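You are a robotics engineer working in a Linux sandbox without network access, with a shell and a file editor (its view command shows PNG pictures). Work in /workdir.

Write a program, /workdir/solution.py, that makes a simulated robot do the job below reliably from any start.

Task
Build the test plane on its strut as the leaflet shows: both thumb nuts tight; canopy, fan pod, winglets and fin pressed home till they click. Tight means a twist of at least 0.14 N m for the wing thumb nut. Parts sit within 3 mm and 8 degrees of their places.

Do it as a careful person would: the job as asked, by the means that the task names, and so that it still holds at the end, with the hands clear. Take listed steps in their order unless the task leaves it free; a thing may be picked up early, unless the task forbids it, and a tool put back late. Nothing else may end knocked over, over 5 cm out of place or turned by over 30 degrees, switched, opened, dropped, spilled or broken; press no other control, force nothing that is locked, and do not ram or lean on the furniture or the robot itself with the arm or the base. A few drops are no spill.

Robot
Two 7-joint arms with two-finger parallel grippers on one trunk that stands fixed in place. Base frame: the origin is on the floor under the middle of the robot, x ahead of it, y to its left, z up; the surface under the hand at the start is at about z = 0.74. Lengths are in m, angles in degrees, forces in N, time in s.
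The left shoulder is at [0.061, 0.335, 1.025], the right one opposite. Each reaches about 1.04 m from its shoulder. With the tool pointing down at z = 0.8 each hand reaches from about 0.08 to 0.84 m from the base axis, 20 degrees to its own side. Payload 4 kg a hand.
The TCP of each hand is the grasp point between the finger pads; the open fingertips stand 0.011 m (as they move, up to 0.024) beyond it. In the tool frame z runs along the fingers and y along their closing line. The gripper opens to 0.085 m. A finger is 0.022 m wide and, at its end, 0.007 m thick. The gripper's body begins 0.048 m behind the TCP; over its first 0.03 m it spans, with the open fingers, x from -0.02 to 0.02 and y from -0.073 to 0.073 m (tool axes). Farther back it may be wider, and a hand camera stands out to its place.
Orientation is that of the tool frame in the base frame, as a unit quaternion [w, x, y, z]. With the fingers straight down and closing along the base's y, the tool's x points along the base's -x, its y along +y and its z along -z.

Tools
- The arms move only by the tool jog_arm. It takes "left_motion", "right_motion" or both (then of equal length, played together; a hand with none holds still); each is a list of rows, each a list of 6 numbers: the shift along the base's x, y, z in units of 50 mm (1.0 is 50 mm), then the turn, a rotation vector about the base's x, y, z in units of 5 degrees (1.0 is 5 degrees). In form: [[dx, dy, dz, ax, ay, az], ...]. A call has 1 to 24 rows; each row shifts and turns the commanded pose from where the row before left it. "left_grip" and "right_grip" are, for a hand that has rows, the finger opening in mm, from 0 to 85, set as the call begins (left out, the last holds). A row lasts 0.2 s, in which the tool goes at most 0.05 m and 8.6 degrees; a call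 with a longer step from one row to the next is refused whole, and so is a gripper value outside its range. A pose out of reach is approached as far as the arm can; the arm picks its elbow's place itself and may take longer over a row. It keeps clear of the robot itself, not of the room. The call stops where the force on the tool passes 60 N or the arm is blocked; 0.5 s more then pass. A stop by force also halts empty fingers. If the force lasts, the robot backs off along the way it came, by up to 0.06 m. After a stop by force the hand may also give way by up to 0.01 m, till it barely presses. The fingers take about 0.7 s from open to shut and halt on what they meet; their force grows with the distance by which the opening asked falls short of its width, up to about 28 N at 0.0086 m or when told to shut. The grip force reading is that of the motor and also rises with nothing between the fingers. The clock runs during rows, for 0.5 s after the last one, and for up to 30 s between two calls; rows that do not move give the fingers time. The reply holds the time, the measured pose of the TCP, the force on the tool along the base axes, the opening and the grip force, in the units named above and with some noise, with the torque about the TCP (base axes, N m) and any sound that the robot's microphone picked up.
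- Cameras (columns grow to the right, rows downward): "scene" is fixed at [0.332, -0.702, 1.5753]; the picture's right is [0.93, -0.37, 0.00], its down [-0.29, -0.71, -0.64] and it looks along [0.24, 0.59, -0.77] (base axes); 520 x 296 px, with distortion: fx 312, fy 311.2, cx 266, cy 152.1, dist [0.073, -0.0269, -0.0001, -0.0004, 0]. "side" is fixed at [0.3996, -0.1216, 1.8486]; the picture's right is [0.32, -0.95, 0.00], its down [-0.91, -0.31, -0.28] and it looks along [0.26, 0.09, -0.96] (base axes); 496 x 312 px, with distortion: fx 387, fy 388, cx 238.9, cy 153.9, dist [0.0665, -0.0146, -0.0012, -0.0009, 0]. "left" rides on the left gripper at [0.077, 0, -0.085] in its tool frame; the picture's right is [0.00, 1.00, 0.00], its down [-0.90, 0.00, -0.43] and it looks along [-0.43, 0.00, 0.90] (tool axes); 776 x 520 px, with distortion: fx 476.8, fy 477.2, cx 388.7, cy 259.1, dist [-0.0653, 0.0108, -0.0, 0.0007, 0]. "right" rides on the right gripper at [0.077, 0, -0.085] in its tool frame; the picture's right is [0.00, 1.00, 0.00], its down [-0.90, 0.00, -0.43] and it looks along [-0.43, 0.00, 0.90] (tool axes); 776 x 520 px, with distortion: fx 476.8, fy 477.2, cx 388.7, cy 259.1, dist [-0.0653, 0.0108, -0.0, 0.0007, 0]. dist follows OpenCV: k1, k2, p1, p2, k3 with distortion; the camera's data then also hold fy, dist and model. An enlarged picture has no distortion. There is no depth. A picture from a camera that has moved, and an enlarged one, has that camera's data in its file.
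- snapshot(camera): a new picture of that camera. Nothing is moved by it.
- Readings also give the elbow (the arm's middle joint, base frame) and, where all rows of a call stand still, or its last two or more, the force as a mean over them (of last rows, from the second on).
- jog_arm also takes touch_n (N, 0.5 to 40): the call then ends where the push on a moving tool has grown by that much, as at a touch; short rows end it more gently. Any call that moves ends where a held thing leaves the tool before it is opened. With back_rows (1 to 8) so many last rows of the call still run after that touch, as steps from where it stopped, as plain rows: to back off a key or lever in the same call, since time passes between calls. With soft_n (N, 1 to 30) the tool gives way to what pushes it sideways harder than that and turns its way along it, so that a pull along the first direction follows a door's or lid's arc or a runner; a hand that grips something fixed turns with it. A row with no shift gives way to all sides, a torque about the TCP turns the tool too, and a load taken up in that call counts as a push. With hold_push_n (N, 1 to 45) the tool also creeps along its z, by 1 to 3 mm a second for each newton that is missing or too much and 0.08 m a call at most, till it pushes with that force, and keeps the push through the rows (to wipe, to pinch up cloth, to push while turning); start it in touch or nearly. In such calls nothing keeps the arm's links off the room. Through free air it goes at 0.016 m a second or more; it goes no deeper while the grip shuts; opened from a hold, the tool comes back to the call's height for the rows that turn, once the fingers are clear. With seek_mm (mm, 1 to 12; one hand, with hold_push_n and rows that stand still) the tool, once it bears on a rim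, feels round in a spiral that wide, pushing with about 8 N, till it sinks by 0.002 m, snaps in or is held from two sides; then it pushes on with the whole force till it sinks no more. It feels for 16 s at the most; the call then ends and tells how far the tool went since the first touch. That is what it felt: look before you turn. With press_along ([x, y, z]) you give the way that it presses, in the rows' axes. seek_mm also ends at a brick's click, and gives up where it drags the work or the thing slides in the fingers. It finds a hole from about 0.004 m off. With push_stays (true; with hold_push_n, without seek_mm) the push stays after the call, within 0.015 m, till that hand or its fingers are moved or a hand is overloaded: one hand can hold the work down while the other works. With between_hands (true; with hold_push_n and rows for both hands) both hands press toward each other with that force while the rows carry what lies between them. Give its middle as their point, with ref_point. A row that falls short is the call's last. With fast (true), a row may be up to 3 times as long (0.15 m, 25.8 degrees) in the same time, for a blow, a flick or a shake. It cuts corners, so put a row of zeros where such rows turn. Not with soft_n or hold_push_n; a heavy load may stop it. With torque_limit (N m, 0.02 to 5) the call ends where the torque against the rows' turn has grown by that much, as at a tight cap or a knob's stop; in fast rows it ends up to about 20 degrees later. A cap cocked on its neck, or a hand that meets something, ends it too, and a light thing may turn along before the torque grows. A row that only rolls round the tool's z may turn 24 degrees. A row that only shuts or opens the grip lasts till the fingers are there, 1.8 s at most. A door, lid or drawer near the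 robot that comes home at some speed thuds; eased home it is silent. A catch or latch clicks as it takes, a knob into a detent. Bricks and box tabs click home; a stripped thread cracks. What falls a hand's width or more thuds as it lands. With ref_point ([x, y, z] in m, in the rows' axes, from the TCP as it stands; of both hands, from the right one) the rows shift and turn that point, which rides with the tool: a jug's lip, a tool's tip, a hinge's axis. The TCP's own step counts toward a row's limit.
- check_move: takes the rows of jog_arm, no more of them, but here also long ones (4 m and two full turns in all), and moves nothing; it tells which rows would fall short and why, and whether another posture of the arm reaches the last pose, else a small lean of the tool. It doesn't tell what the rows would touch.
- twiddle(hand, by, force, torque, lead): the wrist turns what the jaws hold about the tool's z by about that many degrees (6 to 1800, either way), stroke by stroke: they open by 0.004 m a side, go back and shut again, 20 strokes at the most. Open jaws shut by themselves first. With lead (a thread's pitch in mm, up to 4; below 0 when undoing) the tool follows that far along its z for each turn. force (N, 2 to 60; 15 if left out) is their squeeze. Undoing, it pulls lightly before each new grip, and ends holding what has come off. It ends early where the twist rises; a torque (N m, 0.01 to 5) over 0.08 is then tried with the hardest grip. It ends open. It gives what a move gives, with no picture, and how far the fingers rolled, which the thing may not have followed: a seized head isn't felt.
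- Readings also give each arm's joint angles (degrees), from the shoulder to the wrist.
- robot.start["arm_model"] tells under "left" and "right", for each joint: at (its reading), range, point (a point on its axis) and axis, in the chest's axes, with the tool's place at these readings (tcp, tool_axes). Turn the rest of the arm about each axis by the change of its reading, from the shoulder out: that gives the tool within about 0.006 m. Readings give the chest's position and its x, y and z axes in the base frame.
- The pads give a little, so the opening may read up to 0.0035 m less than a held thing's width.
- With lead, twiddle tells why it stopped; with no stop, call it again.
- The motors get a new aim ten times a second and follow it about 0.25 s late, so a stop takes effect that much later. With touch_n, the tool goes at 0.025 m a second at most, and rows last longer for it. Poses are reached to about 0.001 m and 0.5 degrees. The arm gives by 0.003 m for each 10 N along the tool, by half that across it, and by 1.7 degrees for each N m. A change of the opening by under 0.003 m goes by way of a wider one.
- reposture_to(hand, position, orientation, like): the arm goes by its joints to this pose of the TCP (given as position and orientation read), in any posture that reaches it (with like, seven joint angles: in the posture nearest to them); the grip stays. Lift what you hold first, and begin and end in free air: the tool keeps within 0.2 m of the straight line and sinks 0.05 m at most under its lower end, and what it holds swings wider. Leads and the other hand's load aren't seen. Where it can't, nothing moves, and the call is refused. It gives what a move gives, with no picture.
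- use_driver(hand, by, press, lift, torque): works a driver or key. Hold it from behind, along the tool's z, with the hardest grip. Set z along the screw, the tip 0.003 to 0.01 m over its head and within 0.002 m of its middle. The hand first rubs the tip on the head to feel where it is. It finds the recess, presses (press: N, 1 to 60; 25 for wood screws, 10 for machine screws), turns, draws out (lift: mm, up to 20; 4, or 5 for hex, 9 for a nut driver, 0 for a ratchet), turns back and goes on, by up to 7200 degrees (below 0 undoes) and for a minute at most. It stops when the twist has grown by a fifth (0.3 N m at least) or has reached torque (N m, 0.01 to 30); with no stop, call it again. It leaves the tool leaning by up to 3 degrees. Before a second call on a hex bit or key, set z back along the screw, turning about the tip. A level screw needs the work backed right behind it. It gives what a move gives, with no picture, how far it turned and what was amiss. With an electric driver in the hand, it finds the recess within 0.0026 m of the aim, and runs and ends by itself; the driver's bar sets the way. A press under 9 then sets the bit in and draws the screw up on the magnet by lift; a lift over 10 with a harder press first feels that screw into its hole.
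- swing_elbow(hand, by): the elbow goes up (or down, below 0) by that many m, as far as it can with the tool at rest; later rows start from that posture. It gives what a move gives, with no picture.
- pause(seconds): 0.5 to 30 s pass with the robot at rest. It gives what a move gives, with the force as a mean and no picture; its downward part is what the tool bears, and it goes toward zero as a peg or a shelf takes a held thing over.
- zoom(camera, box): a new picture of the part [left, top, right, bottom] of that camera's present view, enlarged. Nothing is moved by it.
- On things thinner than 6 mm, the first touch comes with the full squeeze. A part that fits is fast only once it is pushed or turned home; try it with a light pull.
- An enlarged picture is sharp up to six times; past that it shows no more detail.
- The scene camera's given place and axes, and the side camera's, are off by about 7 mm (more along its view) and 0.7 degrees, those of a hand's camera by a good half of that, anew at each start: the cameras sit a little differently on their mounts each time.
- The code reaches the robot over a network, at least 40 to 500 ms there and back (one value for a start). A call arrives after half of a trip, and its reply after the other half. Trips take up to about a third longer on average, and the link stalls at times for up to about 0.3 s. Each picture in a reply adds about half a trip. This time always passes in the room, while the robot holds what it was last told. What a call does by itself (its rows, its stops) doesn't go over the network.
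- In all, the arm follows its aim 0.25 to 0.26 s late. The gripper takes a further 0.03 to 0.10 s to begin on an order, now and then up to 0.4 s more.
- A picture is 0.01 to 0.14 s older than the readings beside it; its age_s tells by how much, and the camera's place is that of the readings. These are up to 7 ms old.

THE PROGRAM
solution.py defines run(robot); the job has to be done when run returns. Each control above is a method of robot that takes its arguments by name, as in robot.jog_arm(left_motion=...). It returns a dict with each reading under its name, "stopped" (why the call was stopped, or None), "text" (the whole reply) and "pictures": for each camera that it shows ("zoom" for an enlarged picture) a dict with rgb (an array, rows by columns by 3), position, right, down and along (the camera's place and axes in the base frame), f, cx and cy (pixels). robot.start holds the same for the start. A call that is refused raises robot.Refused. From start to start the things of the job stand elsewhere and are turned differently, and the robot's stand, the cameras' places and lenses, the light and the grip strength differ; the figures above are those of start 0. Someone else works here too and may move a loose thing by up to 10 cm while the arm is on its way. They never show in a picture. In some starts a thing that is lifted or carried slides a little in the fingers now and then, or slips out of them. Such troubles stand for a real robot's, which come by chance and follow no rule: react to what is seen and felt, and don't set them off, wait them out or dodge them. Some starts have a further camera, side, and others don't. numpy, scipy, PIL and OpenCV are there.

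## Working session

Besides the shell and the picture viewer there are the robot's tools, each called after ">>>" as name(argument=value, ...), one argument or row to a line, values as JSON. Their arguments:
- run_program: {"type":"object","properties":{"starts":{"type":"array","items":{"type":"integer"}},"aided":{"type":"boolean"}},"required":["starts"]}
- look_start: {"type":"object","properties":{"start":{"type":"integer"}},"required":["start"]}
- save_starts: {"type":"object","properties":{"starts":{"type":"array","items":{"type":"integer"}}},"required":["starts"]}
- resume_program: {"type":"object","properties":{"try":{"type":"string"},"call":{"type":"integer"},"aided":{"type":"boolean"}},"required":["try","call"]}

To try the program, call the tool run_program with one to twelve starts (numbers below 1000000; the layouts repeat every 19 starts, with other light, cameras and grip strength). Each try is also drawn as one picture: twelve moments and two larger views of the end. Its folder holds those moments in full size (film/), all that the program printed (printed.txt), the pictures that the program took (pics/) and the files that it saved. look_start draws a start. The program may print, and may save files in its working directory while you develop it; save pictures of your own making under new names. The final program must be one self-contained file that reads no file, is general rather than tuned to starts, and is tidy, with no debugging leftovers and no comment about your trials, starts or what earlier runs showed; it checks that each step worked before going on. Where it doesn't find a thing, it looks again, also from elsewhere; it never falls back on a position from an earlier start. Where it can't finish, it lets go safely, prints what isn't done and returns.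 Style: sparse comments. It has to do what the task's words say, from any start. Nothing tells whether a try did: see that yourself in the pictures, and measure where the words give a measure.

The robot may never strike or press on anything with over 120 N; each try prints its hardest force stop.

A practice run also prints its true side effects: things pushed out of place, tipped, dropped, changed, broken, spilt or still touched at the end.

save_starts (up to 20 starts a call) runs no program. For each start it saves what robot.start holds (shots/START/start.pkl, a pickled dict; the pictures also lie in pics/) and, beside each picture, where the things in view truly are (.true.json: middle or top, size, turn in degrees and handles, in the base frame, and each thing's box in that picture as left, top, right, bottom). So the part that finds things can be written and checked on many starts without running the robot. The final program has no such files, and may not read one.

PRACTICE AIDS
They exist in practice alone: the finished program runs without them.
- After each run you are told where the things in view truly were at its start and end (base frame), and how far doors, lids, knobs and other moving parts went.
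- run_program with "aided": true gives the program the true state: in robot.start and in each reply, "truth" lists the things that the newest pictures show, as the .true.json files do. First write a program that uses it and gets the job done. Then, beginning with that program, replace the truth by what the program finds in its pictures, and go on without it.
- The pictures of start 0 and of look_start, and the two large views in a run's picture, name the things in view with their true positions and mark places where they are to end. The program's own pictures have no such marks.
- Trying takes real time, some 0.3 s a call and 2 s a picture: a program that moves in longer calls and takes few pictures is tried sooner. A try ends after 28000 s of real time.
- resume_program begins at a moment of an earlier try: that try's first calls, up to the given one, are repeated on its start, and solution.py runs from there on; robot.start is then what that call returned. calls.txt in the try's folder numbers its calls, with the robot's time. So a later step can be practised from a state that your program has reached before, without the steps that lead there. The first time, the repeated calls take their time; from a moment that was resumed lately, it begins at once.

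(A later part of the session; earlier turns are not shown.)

>>> run_program(
  starts=[160,161,162,163,164,165,166,167,168,169],
  aided=false,
)

```text
start 160: the program ran to its end; ended at 1079 s after 527 calls; force stops 0; side effects: none; picture: runs/053_start160/film.png
truly, at the start (base frame, m): nose weight middle [0.861, -0.191, 0.751], turned 38.0 degrees; flight battery middle [0.444, -0.424, 0.755], turned 86.0 degrees; receiver middle [0.546, -0.383, 0.755], turned 44.0 degrees; tail servo middle [0.453, -0.109, 0.755], turned -81.0 degrees; tail servo middle [0.646, -0.42, 0.755], turned 66.0 degrees; main wing middle [0.718, 0.181, 0.76], turned 1.0 degrees; tailplane middle [0.573, 0.364, 0.75], turned -98.0 degrees; aerial middle [0.715, -0.235, 0.776], turned -90.0 degrees; canopy middle [0.451, 0.16, 0.752], turned 180.0 degrees; fan pod middle [0.398, -0.126, 0.763], turned -107.0 degrees; tail fin middle [0.585, -0.237, 0.779], turned -90.0 degrees; wing thumb nut middle [0.505, -0.122, 0.746], turned 107.0 degrees; wing thumb nut middle [0.485, 0.096, 0.746], turned 96.0 degrees; winglet middle [0.63, -0.238, 0.77], turned -90.0 degrees; winglet middle [0.673, -0.238, 0.77], turned -90.0 degrees
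truly, at the end (base frame, m): nose weight middle [0.625, 0.167, 0.824], turned 90.0 degrees; flight battery middle [0.625, 0.132, 0.821], turned 91.0 degrees; receiver middle [0.625, 0.099, 0.821], turned 90.0 degrees; tail servo middle [0.625, -0.051, 0.82], turned -90.0 degrees; tail servo middle [0.625, -0.015, 0.82], turned -90.0 degrees; main wing middle [0.626, 0.04, 0.831], turned -90.0 degrees; tailplane middle [0.625, -0.14, 0.822], turned -90.0 degrees; aerial middle [0.625, -0.076, 0.838], turned -90.0 degrees; canopy middle [0.625, 0.133, 0.832], turned -90.0 degrees; fan pod middle [0.626, 0.042, 0.857], turned -89.0 degrees; tail fin middle [0.625, -0.142, 0.847], turned -90.0 degrees; wing thumb nut middle [0.663, 0.044, 0.835], turned 154.0 degrees; wing thumb nut middle [0.587, 0.044, 0.835], turned 164.0 degrees; winglet middle [0.485, 0.036, 0.843], turned -90.0 degrees; winglet middle [0.767, 0.037, 0.843], turned -90.0 degrees; leaflet middle [0.879, 0.091, 0.873], turned -86.0 degrees
Trying again: a part slipped out of the fingers
Trying again: a part slipped out of the fingers
The test plane is built.

start 161: the program ran to its end; ended at 880 s after 408 calls; force stops 0; side effects: none; picture: runs/053_start161/film.png
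truly, at the start (base frame, m): nose weight middle [0.66, -0.318, 0.751], turned 7.0 degrees; flight battery middle [0.727, -0.01, 0.755], turned -115.0 degrees; receiver middle [0.578, -0.312, 0.755], turned -128.0 degrees; tail servo middle [0.762, -0.196, 0.755], turned -129.0 degrees; tail servo middle [0.37, 0.013, 0.755], turned -72.0 degrees; main wing middle [0.625, 0.405, 0.766], turned -90.0 degrees; tailplane middle [0.649, 0.544, 0.742], turned -117.0 degrees; aerial middle [0.715, -0.135, 0.776], turned -90.0 degrees; canopy middle [0.479, 0.024, 0.752], turned -33.0 degrees; fan pod middle [0.516, 0.248, 0.763], turned -57.0 degrees; tail fin middle [0.585, -0.137, 0.779], turned -90.0 degrees; wing thumb nut middle [0.373, -0.139, 0.746], turned -109.0 degrees; wing thumb nut middle [0.728, 0.196, 0.746], turned 90.0 degrees; winglet middle [0.63, -0.138, 0.77], turned -90.0 degrees; winglet middle [0.673, -0.138, 0.77], turned -90.0 degrees
truly, at the end (base frame, m): nose weight middle [0.625, 0.267, 0.824], turned 91.0 degrees; flight battery middle [0.625, 0.233, 0.821], turned -90.0 degrees; receiver middle [0.625, 0.199, 0.821], turned 90.0 degrees; tail servo middle [0.625, 0.049, 0.82], turned -90.0 degrees; tail servo middle [0.625, 0.084, 0.82], turned -90.0 degrees; main wing middle [0.625, 0.141, 0.831], turned -90.0 degrees; tailplane middle [0.625, -0.04, 0.822], turned -90.0 degrees; aerial middle [0.625, 0.023, 0.838], turned -90.0 degrees; canopy middle [0.625, 0.233, 0.832], turned -90.0 degrees; fan pod middle [0.625, 0.143, 0.857], turned -89.0 degrees; tail fin middle [0.625, -0.042, 0.847], turned -90.0 degrees; wing thumb nut middle [0.663, 0.144, 0.835], turned -53.0 degrees; wing thumb nut middle [0.587, 0.144, 0.835],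 turned 158.0 degrees; winglet middle [0.484, 0.137, 0.843], turned -90.0 degrees; winglet middle [0.766, 0.137, 0.843], turned -90.0 degrees; leaflet middle [0.897, 0.145, 0.873], turned -87.0 degrees
The test plane is built.

start 162: the program ran to its end; ended at 948 s after 407 calls; force stops 0; side effects: none; picture: runs/053_start162/film.png
truly, at the start (base frame, m): nose weight middle [0.717, -0.302, 0.751], turned -71.0 degrees; flight battery middle [0.384, -0.16, 0.755], turned -47.0 degrees; receiver middle [0.745, -0.366, 0.755], turned 5.0 degrees; tail servo middle [0.759, -0.108, 0.755], turned 36.0 degrees; tail servo middle [0.375, -0.3, 0.755], turned -105.0 degrees; main wing middle [0.67, 0.201, 0.752], turned 130.0 degrees; tailplane middle [0.511, 0.408, 0.742], turned -67.0 degrees; aerial middle [0.715, -0.235, 0.776], turned -90.0 degrees; canopy middle [0.387, 0.164, 0.752], turned 107.0 degrees; fan pod middle [0.557, -0.079, 0.763], turned 139.0 degrees; tail fin middle [0.585, -0.237, 0.779], turned -90.0 degrees; wing thumb nut middle [0.649, -0.17, 0.746], turned -138.0 degrees; wing thumb nut middle [0.798, -0.305, 0.746], turned 34.0 degrees; winglet middle [0.63, -0.239, 0.77], turned -90.0 degrees; winglet middle [0.673, -0.239, 0.77], turned -90.0 degrees
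truly, at the end (base frame, m): nose weight middle [0.625, 0.166, 0.824], turned -90.0 degrees; flight battery middle [0.625, 0.132, 0.821], turned -90.0 degrees; receiver middle [0.625, 0.099, 0.821], turned 90.0 degrees; tail servo middle [0.625, -0.052, 0.82], turned -90.0 degrees; tail servo middle [0.625, -0.016, 0.82], turned -90.0 degrees; main wing middle [0.626, 0.04, 0.831], turned -90.0 degrees; tailplane middle [0.625, -0.14, 0.822], turned -90.0 degrees; aerial middle [0.625, -0.077, 0.838], turned -90.0 degrees; canopy middle [0.625, 0.133, 0.832], turned -90.0 degrees; fan pod middle [0.626, 0.042, 0.857], turned -90.0 degrees; tail fin middle [0.625, -0.142, 0.847], turned -90.0 degrees; wing thumb nut middle [0.663, 0.044, 0.835], turned 121.0 degrees; wing thumb nut middle [0.587, 0.044, 0.835], turned 95.0 degrees; winglet middle [0.485, 0.036, 0.843], turned -90.0 degrees; winglet middle [0.767, 0.037, 0.843], turned -90.0 degrees; leaflet middle [0.904, 0.03, 0.873], turned -90.0 degrees
The test plane is built.

start 163: the program ran to its end; ended at 1050 s after 457 calls; force stops 0; side effects: none; picture: runs/053_start163/film.png
truly, at the start (base frame, m): nose weight middle [0.502, -0.304, 0.751], turned -117.0 degrees; flight battery middle [0.68, -0.348, 0.755], turned -94.0 degrees; receiver middle [0.493, -0.39, 0.755], turned 32.0 degrees; tail servo middle [0.682, -0.17, 0.755], turned -152.0 degrees; tail servo middle [0.542, -0.41, 0.755], turned -148.0 degrees; main wing middle [0.72, 0.022, 0.752], turned -170.0 degrees; tailplane middle [0.625, 0.38, 0.751], turned -124.0 degrees; aerial middle [0.715, -0.235, 0.776], turned -90.0 degrees; canopy middle [0.532, 0.133, 0.752], turned 105.0 degrees; fan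 pod middle [0.553, -0.027, 0.763], turned -4.0 degrees; tail fin middle [0.585, -0.237, 0.779], turned -90.0 degrees; wing thumb nut middle [0.401, 0.161, 0.746], turned -21.0 degrees; wing thumb nut middle [0.41, -0.241, 0.746], turned -129.0 degrees; winglet middle [0.63, -0.238, 0.77], turned -90.0 degrees; winglet middle [0.673, -0.238, 0.77], turned -90.0 degrees
truly, at the end (base frame, m): nose weight middle [0.625, 0.167, 0.824], turned -90.0 degrees; flight battery middle [0.625, 0.133, 0.821], turned -90.0 degrees; receiver middle [0.625, 0.099, 0.821], turned 90.0 degrees; tail servo middle [0.625, -0.051, 0.82], turned -90.0 degrees; tail servo middle [0.625, -0.016, 0.82], turned -90.0 degrees; main wing middle [0.625, 0.041, 0.831], turned -90.0 degrees; tailplane middle [0.625, -0.14, 0.822], turned -90.0 degrees; aerial middle [0.625, -0.077, 0.838], turned -90.0 degrees; canopy middle [0.625, 0.133, 0.832], turned -90.0 degrees; fan pod middle [0.625, 0.043, 0.857], turned -90.0 degrees; tail fin middle [0.625, -0.142, 0.847], turned -90.0 degrees; wing thumb nut middle [0.587, 0.044, 0.835], turned 52.0 degrees; wing thumb nut middle [0.663, 0.044, 0.835], turned -120.0 degrees; winglet middle [0.484, 0.037, 0.843], turned -90.0 degrees; winglet middle [0.766, 0.038, 0.843], turned -89.0 degrees; leaflet middle [0.906, -0.089, 0.873], turned -89.0 degrees
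The test plane is built.

start 164: the program ran to its end; ended at 956 s after 424 calls; force stops 0; side effects: none; picture: runs/053_start164/film.png
truly, at the start (base frame, m): nose weight middle [0.751, 0.014, 0.751], turned -135.0 degrees; flight battery middle [0.72, -0.385, 0.755], turned 9.0 degrees; receiver middle [0.512, -0.333, 0.755], turned -108.0 degrees; tail servo middle [0.407, -0.144, 0.755], turned 21.0 degrees; tail servo middle [0.57, -0.125, 0.755], turned 44.0 degrees; main wing middle [0.552, 0.099, 0.752], turned -144.0 degrees; tailplane middle [0.734, 0.435, 0.754], turned -90.0 degrees; aerial middle [0.765, -0.185, 0.776], turned -90.0 degrees; canopy middle [0.6, 0.513, 0.752], turned -168.0 degrees; fan pod middle [0.472, -0.22, 0.763], turned -55.0 degrees; tail fin middle [0.635, -0.187, 0.779], turned -90.0 degrees; wing thumb nut middle [0.605, -0.279, 0.746], turned -73.0 degrees; wing thumb nut middle [0.565, -0.075, 0.746], turned -157.0 degrees; winglet middle [0.68, -0.189, 0.77], turned -90.0 degrees; winglet middle [0.723, -0.189, 0.77], turned -90.0 degrees
truly, at the end (base frame, m): nose weight middle [0.675, 0.216, 0.824], turned -91.0 degrees; flight battery middle [0.675, 0.183, 0.821], turned 90.0 degrees; receiver middle [0.675, 0.149, 0.821], turned 90.0 degrees; tail servo middle [0.675, -0.002, 0.82], turned -90.0 degrees; tail servo middle [0.675, 0.034, 0.82], turned -90.0 degrees; main wing middle [0.675, 0.09, 0.831], turned -90.0 degrees; tailplane middle [0.675, -0.09, 0.822], turned -90.0 degrees; aerial middle [0.675, -0.027, 0.838], turned -90.0 degrees; canopy middle [0.675, 0.183, 0.832], turned -90.0 degrees; fan pod middle [0.675, 0.092, 0.857], turned -90.0 degrees; tail fin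 middle [0.675, -0.092, 0.847], turned -90.0 degrees; wing thumb nut middle [0.713, 0.094, 0.835], turned -164.0 degrees; wing thumb nut middle [0.637, 0.094, 0.835], turned -92.0 degrees; winglet middle [0.816, 0.086, 0.843], turned -90.0 degrees; winglet middle [0.534, 0.086, 0.843], turned -90.0 degrees; leaflet middle [0.954, 0.08, 0.873], turned -90.0 degrees
Trying again: the fingers missed the thumb nut
The test plane is built.

start 165: the program ran to its end; ended at 846 s after 419 calls; force stops 0; side effects: none; picture: runs/053_start165/film.png
truly, at the start (base frame, m): nose weight middle [0.681, -0.236, 0.751], turned 41.0 degrees; flight battery middle [0.685, -0.415, 0.755], turned 36.0 degrees; receiver middle [0.488, -0.432, 0.755], turned -127.0 degrees; tail servo middle [0.77, -0.09, 0.755], turned 22.0 degrees; tail servo middle [0.816, -0.405, 0.755], turned 132.0 degrees; main wing middle [0.625, 0.205, 0.766], turned -90.0 degrees; tailplane middle [0.712, 0.318, 0.742], turned -115.0 degrees; aerial middle [0.715, -0.335, 0.776], turned -90.0 degrees; canopy middle [0.524, 0.044, 0.752], turned -23.0 degrees; fan pod middle [0.443, -0.307, 0.763], turned -147.0 degrees; tail fin middle [0.585, -0.337, 0.779], turned -90.0 degrees; wing thumb nut middle [0.537, -0.04, 0.746], turned 20.0 degrees; wing thumb nut middle [0.411, 0.018, 0.746], turned -180.0 degrees; winglet middle [0.63, -0.339, 0.77], turned -90.0 degrees; winglet middle [0.673, -0.339, 0.77], turned -90.0 degrees; sensor board middle [0.55, -0.765, 0.761], turned -90.0 degrees
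truly, at the end (base frame, m): nose weight middle [0.625, 0.067, 0.824], turned -90.0 degrees; flight battery middle [0.625, 0.033, 0.821], turned 90.0 degrees; receiver middle [0.625, -0.002, 0.821], turned -90.0 degrees; tail servo middle [0.625, -0.116, 0.82], turned -90.0 degrees; tail servo middle [0.625, -0.152, 0.82], turned -90.0 degrees; main wing middle [0.624, -0.06, 0.831], turned -90.0 degrees; tailplane middle [0.625, -0.24, 0.822], turned -90.0 degrees; aerial middle [0.625, -0.177, 0.838], turned -90.0 degrees; canopy middle [0.625, 0.033, 0.832], turned -90.0 degrees; fan pod middle [0.624, -0.058, 0.857], turned -90.0 degrees; tail fin middle [0.625, -0.242, 0.847], turned -90.0 degrees; wing thumb nut middle [0.587, -0.056, 0.835], turned 83.0 degrees; wing thumb nut middle [0.663, -0.056, 0.835], turned -131.0 degrees; winglet middle [0.483, -0.063, 0.843], turned -90.0 degrees; winglet middle [0.765, -0.063, 0.843], turned -90.0 degrees; leaflet middle [0.908, -0.075, 0.873], turned -92.0 degrees
The test plane is built.

start 166: the program ran to its end; ended at 1112 s after 462 calls; force stops 0; side effects: none; picture: runs/053_start166/film.png
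truly, at the start (base frame, m): nose weight middle [0.394, -0.085, 0.751], turned 179.0 degrees; flight battery middle [0.655, -0.162, 0.755], turned -84.0 degrees; receiver middle [0.558, -0.177, 0.755], turned 93.0 degrees; tail servo middle [0.763, -0.244, 0.755], turned -36.0 degrees; tail servo middle [0.43, -0.482, 0.755], turned -143.0 degrees; main wing middle [0.563, 0.274, 0.765], turned 81.0 degrees; tailplane middle [0.608, 0.409, 0.742], turned -67.0 degrees; aerial middle [0.715, -0.285, 0.776], turned -90.0 degrees; canopy middle [0.478, -0.015, 0.752], turned 171.0 degrees; fan pod middle [0.774, -0.32, 0.763], turned 33.0 degrees; tail fin middle [0.585, -0.287, 0.779], turned -90.0 degrees; wing thumb nut middle [0.762, -0.12, 0.746], turned -95.0 degrees; wing thumb nut middle [0.526, -0.095, 0.746], turned 71.0 degrees; winglet middle [0.63, -0.288, 0.77], turned -90.0 degrees; winglet middle [0.673, -0.288, 0.77], turned -90.0 degrees
truly, at the end (base frame, m): nose weight middle [0.625, 0.117, 0.824], turned -90.0 degrees; flight battery middle [0.625, 0.083, 0.821], turned -90.0 degrees; receiver middle [0.625, 0.049, 0.821], turned 90.0 degrees; tail servo middle [0.625, -0.101, 0.82], turned -90.0 degrees; tail servo middle [0.625, -0.065, 0.82], turned -90.0 degrees; main wing middle [0.626, -0.01, 0.831], turned -90.0 degrees; tailplane middle [0.625, -0.19, 0.822], turned -90.0 degrees; aerial middle [0.625, -0.126, 0.838], turned -90.0 degrees; canopy middle [0.625, 0.083, 0.832], turned -90.0 degrees; fan pod middle [0.626, -0.008, 0.857], turned -90.0 degrees; tail fin middle [0.625, -0.192, 0.847], turned -91.0 degrees; wing thumb nut middle [0.663, -0.006, 0.835], turned -131.0 degrees; wing thumb nut middle [0.587, -0.006, 0.835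], turned 140.0 degrees; winglet middle [0.485, -0.013, 0.843], turned -90.0 degrees; winglet middle [0.767, -0.014, 0.843], turned -91.0 degrees; leaflet middle [0.911, -0.01, 0.873], turned -91.0 degrees
Trying again: the fingers missed the tailplane
The test plane is built.

start 167: the program ran to its end; ended at 1229 s after 531 calls; force stops 0; side effects: none; picture: runs/053_start167/film.png
truly, at the start (base frame, m): nose weight middle [0.403, -0.191, 0.751], turned 30.0 degrees; flight battery middle [0.51, -0.335, 0.755], turned 130.0 degrees; receiver middle [0.758, -0.185, 0.755], turned -28.0 degrees; tail servo middle [0.845, -0.355, 0.755], turned 91.0 degrees; tail servo middle [0.505, -0.427, 0.755], turned -2.0 degrees; main wing middle [0.675, 0.255, 0.766], turned -90.0 degrees; tailplane middle [0.757, 0.344, 0.751], turned -110.0 degrees; aerial middle [0.765, -0.285, 0.776], turned -90.0 degrees; canopy middle [0.522, -0.157, 0.752], turned 116.0 degrees; fan pod middle [0.834, -0.435, 0.763], turned 73.0 degrees; tail fin middle [0.635, -0.287, 0.779], turned -90.0 degrees; wing thumb nut middle [0.899, -0.269, 0.746], turned 164.0 degrees; wing thumb nut middle [0.721, -0.136, 0.746], turned 117.0 degrees; winglet middle [0.68, -0.288, 0.77], turned -90.0 degrees; winglet middle [0.723, -0.288, 0.77], turned -90.0 degrees
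truly, at the end (base frame, m): nose weight middle [0.675, 0.117, 0.824], turned 90.0 degrees; flight battery middle [0.675, 0.082, 0.821], turned -90.0 degrees; receiver middle [0.675, 0.048, 0.821], turned 90.0 degrees; tail servo middle [0.675, -0.101, 0.82], turned -90.0 degrees; tail servo middle [0.675, -0.066, 0.82], turned -90.0 degrees; main wing middle [0.675, -0.011, 0.831], turned -90.0 degrees; tailplane middle [0.675, -0.19, 0.822], turned -90.0 degrees; aerial middle [0.675, -0.126, 0.838], turned -108.0 degrees; canopy middle [0.675, 0.083, 0.832], turned -90.0 degrees; fan pod middle [0.675, -0.009, 0.857], turned -90.0 degrees; tail fin middle [0.675, -0.192, 0.847], turned -90.0 degrees; wing thumb nut middle [0.713, -0.006, 0.835], turned 150.0 degrees; wing thumb nut middle [0.637, -0.006, 0.835], turned -174.0 degrees; winglet middle [0.816, -0.014, 0.843], turned -90.0 degrees; winglet middle [0.534, -0.014, 0.843], turned -90.0 degrees; leaflet middle [0.96, 0.017, 0.873], turned -92.0 degrees
Trying again: the fingers missed the battery
Trying again: a part slipped out of the fingers
The test plane is built.

start 168: the program ran to its end; ended at 974 s after 470 calls; force stops 0; side effects: none; picture: runs/053_start168/film.png
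truly, at the start (base frame, m): nose weight middle [0.611, -0.345, 0.751], turned 109.0 degrees; flight battery middle [0.673, -0.382, 0.755], turned -29.0 degrees; receiver middle [0.428, -0.286, 0.755], turned 159.0 degrees; tail servo middle [0.604, -0.454, 0.755], turned 58.0 degrees; tail servo middle [0.708, -0.133, 0.755], turned 145.0 degrees; main wing middle [0.675, 0.255, 0.766], turned -90.0 degrees; tailplane middle [0.576, 0.375, 0.742], turned -61.0 degrees; aerial middle [0.765, -0.285, 0.776], turned -90.0 degrees; canopy middle [0.552, 0.151, 0.752], turned -135.0 degrees; fan pod middle [0.767, -0.02, 0.763], turned 30.0 degrees; tail fin middle [0.635, -0.287, 0.779], turned -90.0 degrees; wing thumb nut middle [0.513, 0.024, 0.746], turned 171.0 degrees; wing thumb nut middle [0.52, -0.173, 0.746], turned 0.0 degrees; winglet middle [0.68, -0.288, 0.77], turned -90.0 degrees; winglet middle [0.723, -0.288, 0.77], turned -90.0 degrees
truly, at the end (base frame, m): nose weight middle [0.675, 0.117, 0.824], turned 90.0 degrees; flight battery middle [0.675, 0.083, 0.821], turned 90.0 degrees; receiver middle [0.675, 0.049, 0.821], turned -90.0 degrees; tail servo middle [0.675, -0.065, 0.82], turned -90.0 degrees; tail servo middle [0.675, -0.101, 0.82], turned -90.0 degrees; main wing middle [0.674, -0.01, 0.831], turned -90.0 degrees; tailplane middle [0.675, -0.189, 0.822], turned -90.0 degrees; aerial middle [0.675, -0.126, 0.838], turned -90.0 degrees; canopy middle [0.675, 0.083, 0.832], turned -90.0 degrees; fan pod middle [0.674, -0.008, 0.857], turned -90.0 degrees; tail fin middle [0.675, -0.192, 0.847], turned -90.0 degrees; wing thumb nut middle [0.713, -0.006, 0.835], turned -166.0 degrees; wing thumb nut middle [0.637, -0.006, 0.835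], turned 71.0 degrees; winglet middle [0.815, -0.013, 0.843], turned -90.0 degrees; winglet middle [0.533, -0.014, 0.843], turned -90.0 degrees; leaflet middle [0.946, 0.03, 0.873], turned -91.0 degrees
Trying again: the fingers missed the battery
Trying again: a part slipped out of the fingers
The test plane is built.

start 169: the program ran to its end; ended at 978 s after 417 calls; force stops 0; side effects: none; picture: runs/053_start169/film.png
truly, at the start (base frame, m): nose weight middle [0.694, -0.369, 0.751], turned -149.0 degrees; flight battery middle [0.528, -0.073, 0.755], turned 49.0 degrees; receiver middle [0.528, -0.141, 0.755], turned 14.0 degrees; tail servo middle [0.567, -0.381, 0.755], turned -66.0 degrees; tail servo middle [0.827, -0.335, 0.755], turned 112.0 degrees; main wing middle [0.731, 0.143, 0.752], turned 6.0 degrees; tailplane middle [0.809, 0.341, 0.742], turned -103.0 degrees; aerial middle [0.765, -0.285, 0.776], turned -90.0 degrees; canopy middle [0.576, 0.099, 0.752], turned 96.0 degrees; fan pod middle [0.757, -0.447, 0.763], turned -8.0 degrees; tail fin middle [0.635, -0.287, 0.779], turned -90.0 degrees; wing thumb nut middle [0.58, -0.164, 0.746], turned -17.0 degrees; wing thumb nut middle [0.434, -0.401, 0.746], turned 23.0 degrees; winglet middle [0.68, -0.288, 0.77], turned -90.0 degrees; winglet middle [0.723, -0.288, 0.77], turned -90.0 degrees
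truly, at the end (base frame, m): nose weight middle [0.675, 0.117, 0.824], turned 90.0 degrees; flight battery middle [0.675, 0.083, 0.821], turned 90.0 degrees; receiver middle [0.675, 0.049, 0.821], turned 90.0 degrees; tail servo middle [0.675, -0.065, 0.82], turned -90.0 degrees; tail servo middle [0.675, -0.101, 0.82], turned -90.0 degrees; main wing middle [0.675, -0.009, 0.831], turned -90.0 degrees; tailplane middle [0.675, -0.19, 0.822], turned -90.0 degrees; aerial middle [0.675, -0.127, 0.838], turned -90.0 degrees; canopy middle [0.675, 0.083, 0.832], turned -90.0 degrees; fan pod middle [0.675, -0.007, 0.857], turned -89.0 degrees; tail fin middle [0.675, -0.192, 0.847], turned -90.0 degrees; wing thumb nut middle [0.637, -0.006, 0.835], turned 54.0 degrees; wing thumb nut middle [0.713, -0.006, 0.835], turned 37.0 degrees; winglet middle [0.816, -0.013, 0.843], turned -90.0 degrees; winglet middle [0.534, -0.013, 0.843], turned -90.0 degrees; leaflet middle [0.953, 0.063, 0.873], turned -95.0 degrees
Trying again: the fan pod has moved
The test plane is built.
```

View /workdir/runs/053_start167/film.png

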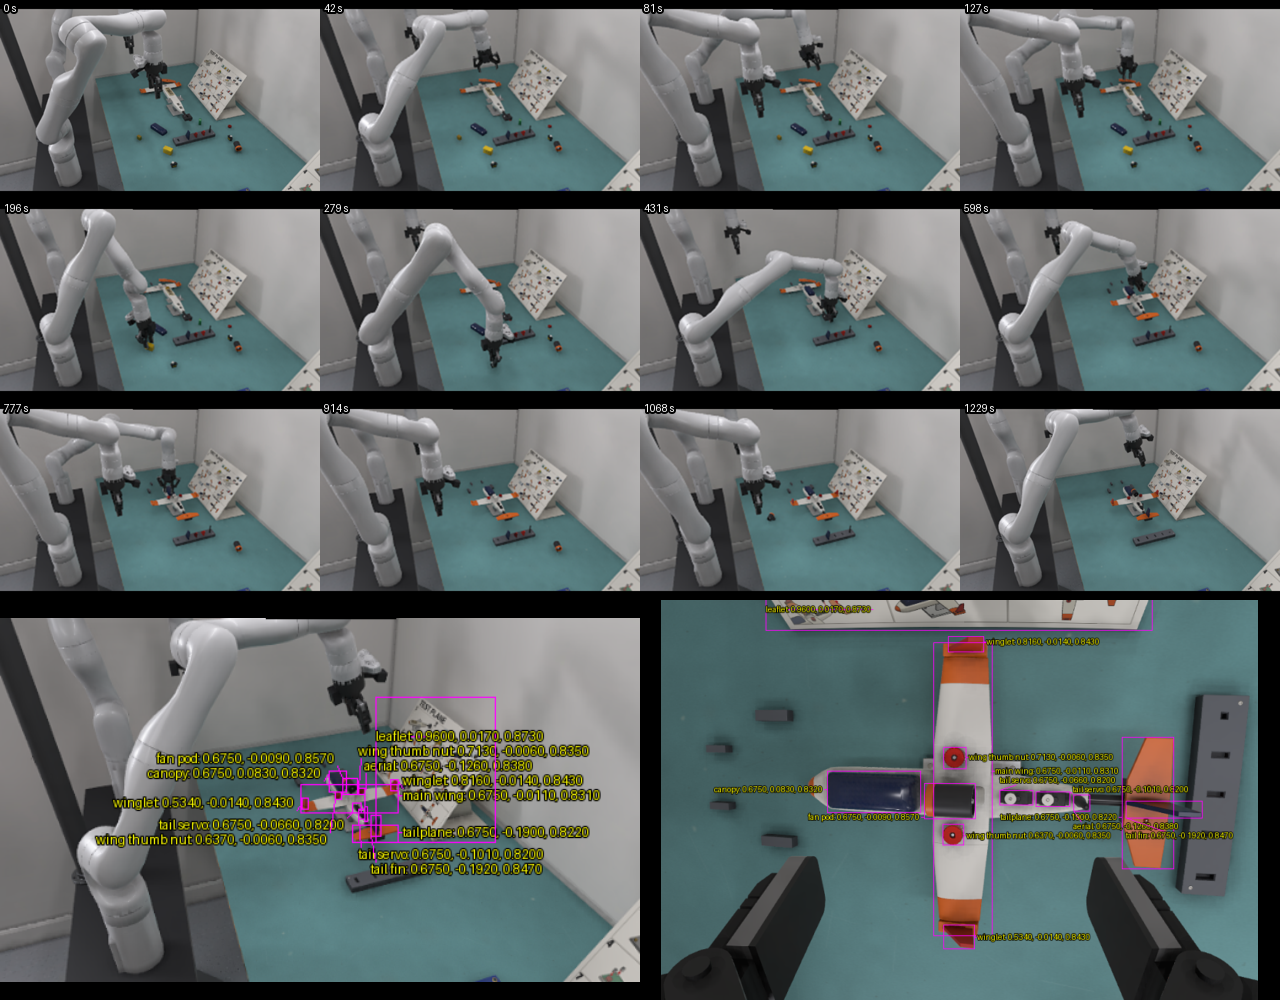

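```bash
cd /workdir && ls runs/053_start167 runs/053_start167/film && head -c 1500 runs/053_start167/calls.txt; grep -n -i "aerial" src/*.py
```

```text
runs/053_start167:
calls.txt
film
film.png
pics
printed.txt
solution.py

runs/053_start167/film:
00_0s.png
01_42s.png
02_81s.png
03_127s.png
04_196s.png
05_279s.png
06_431s.png
07_598s.png
08_777s.png
09_914s.png
10_1068s.png
11_1229s.png
1 8.6 s reposture_to
2 8.8 s snapshot
3 17.6 s reposture_to
4 17.8 s snapshot
5 20.8 s jog_arm
6 22.9 s jog_arm
7 23.2 s snapshot
8 25.8 s jog_arm
9 26.0 s snapshot
10 29.1 s jog_arm
11 29.3 s snapshot
12 32.9 s jog_arm
13 33.1 s snapshot
14 36.9 s jog_arm
15 38.4 s jog_arm
16 38.7 s snapshot
17 42.3 s jog_arm
18 42.6 s snapshot
19 45.7 s jog_arm
20 47.7 s reposture_to
21 49.3 s jog_arm
22 49.5 s snapshot
23 55.5 s jog_arm
24 57.9 s reposture_to
25 61.6 s jog_arm
26 61.8 s snapshot
27 64.9 s jog_arm
28 65.1 s snapshot
29 70.0 s jog_arm
30 71.9 s reposture_to
31 72.1 s snapshot
32 75.9 s jog_arm
33 77.4 s jog_arm
34 77.7 s snapshot
35 81.3 s jog_arm
36 83.3 s reposture_to
37 83.6 s snapshot
38 86.8 s jog_arm
39 88.5 s jog_arm
40 88.7 s snapshot
41 100.0 s jog_arm
42 101.9 s jog_arm
43 102.3 s zoom
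44 105.8 s jog_arm
45 107.0 s jog_arm
46 107.9 s jog_arm
47 109.5 s jog_arm
48 113.7 s jog_arm
49 115.3 s jog_arm
50 115.5 s zoom
51 117.1 s jog_arm
52 118.7 s jog_arm
53 119.7 s jog_arm
54 121.7 s jog_arm
55 123.6 s jog_arm
56 125.2 s jog_arm
57 127.1 s jog_arm
58 127.3 s zoom
59 132.2 s jog_arm
60 134.3 s reposture_to
61 138.3 s jog_arm
62 139.2 s jog_arm
63 140.9 s jog_arm
64 141.2 s zoom
65 144.8 s jog_arm
66 145.9 s jog_arm
67 146.8 s jog_arm
68 148.6 s jog_arm
69 149.9 s jog_arm
70 151.8 s jog_arm
71 156.9 s jog_arm
72 158.3 s jog_arm
73 158.5 s snapshot
74 162.6 s jog_arm
75 164.3 s jog_arm
76 164.5 s zoom
77 170.3 s jog_arm
78 171.6 s jog_arm
79 173.9 s reposture_to
80 175.6 src/b_shapes.py:95:    "aerial": Shape([rod(0, 0, [(9.6, 4.9), (24.5, 4.9), (29.3, 3.3)], "dark"),
src/e_scene.py:10:ROUND, PLATES = {"thumb nut", "aerial"}, {"winglet", "fin"}
src/e_scene.py:13:              for kind, y, z in (("fin", 0, 4.8), ("winglet", -44.5, 11), ("winglet", -88, 11), ("aerial", -130, 8))]
src/f_plan.py:20:    "aerial": [Pinch(a, 9.8, (0, 0, 21)) for a in ALL_ROUND],
src/f_plan.py:59:            Place("aerial", None, (-117.5, 0, -9.6), 9.6, 12, 0, round_),
src/g_build.py:514:            if place.clicks or part.kind == "aerial":
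```

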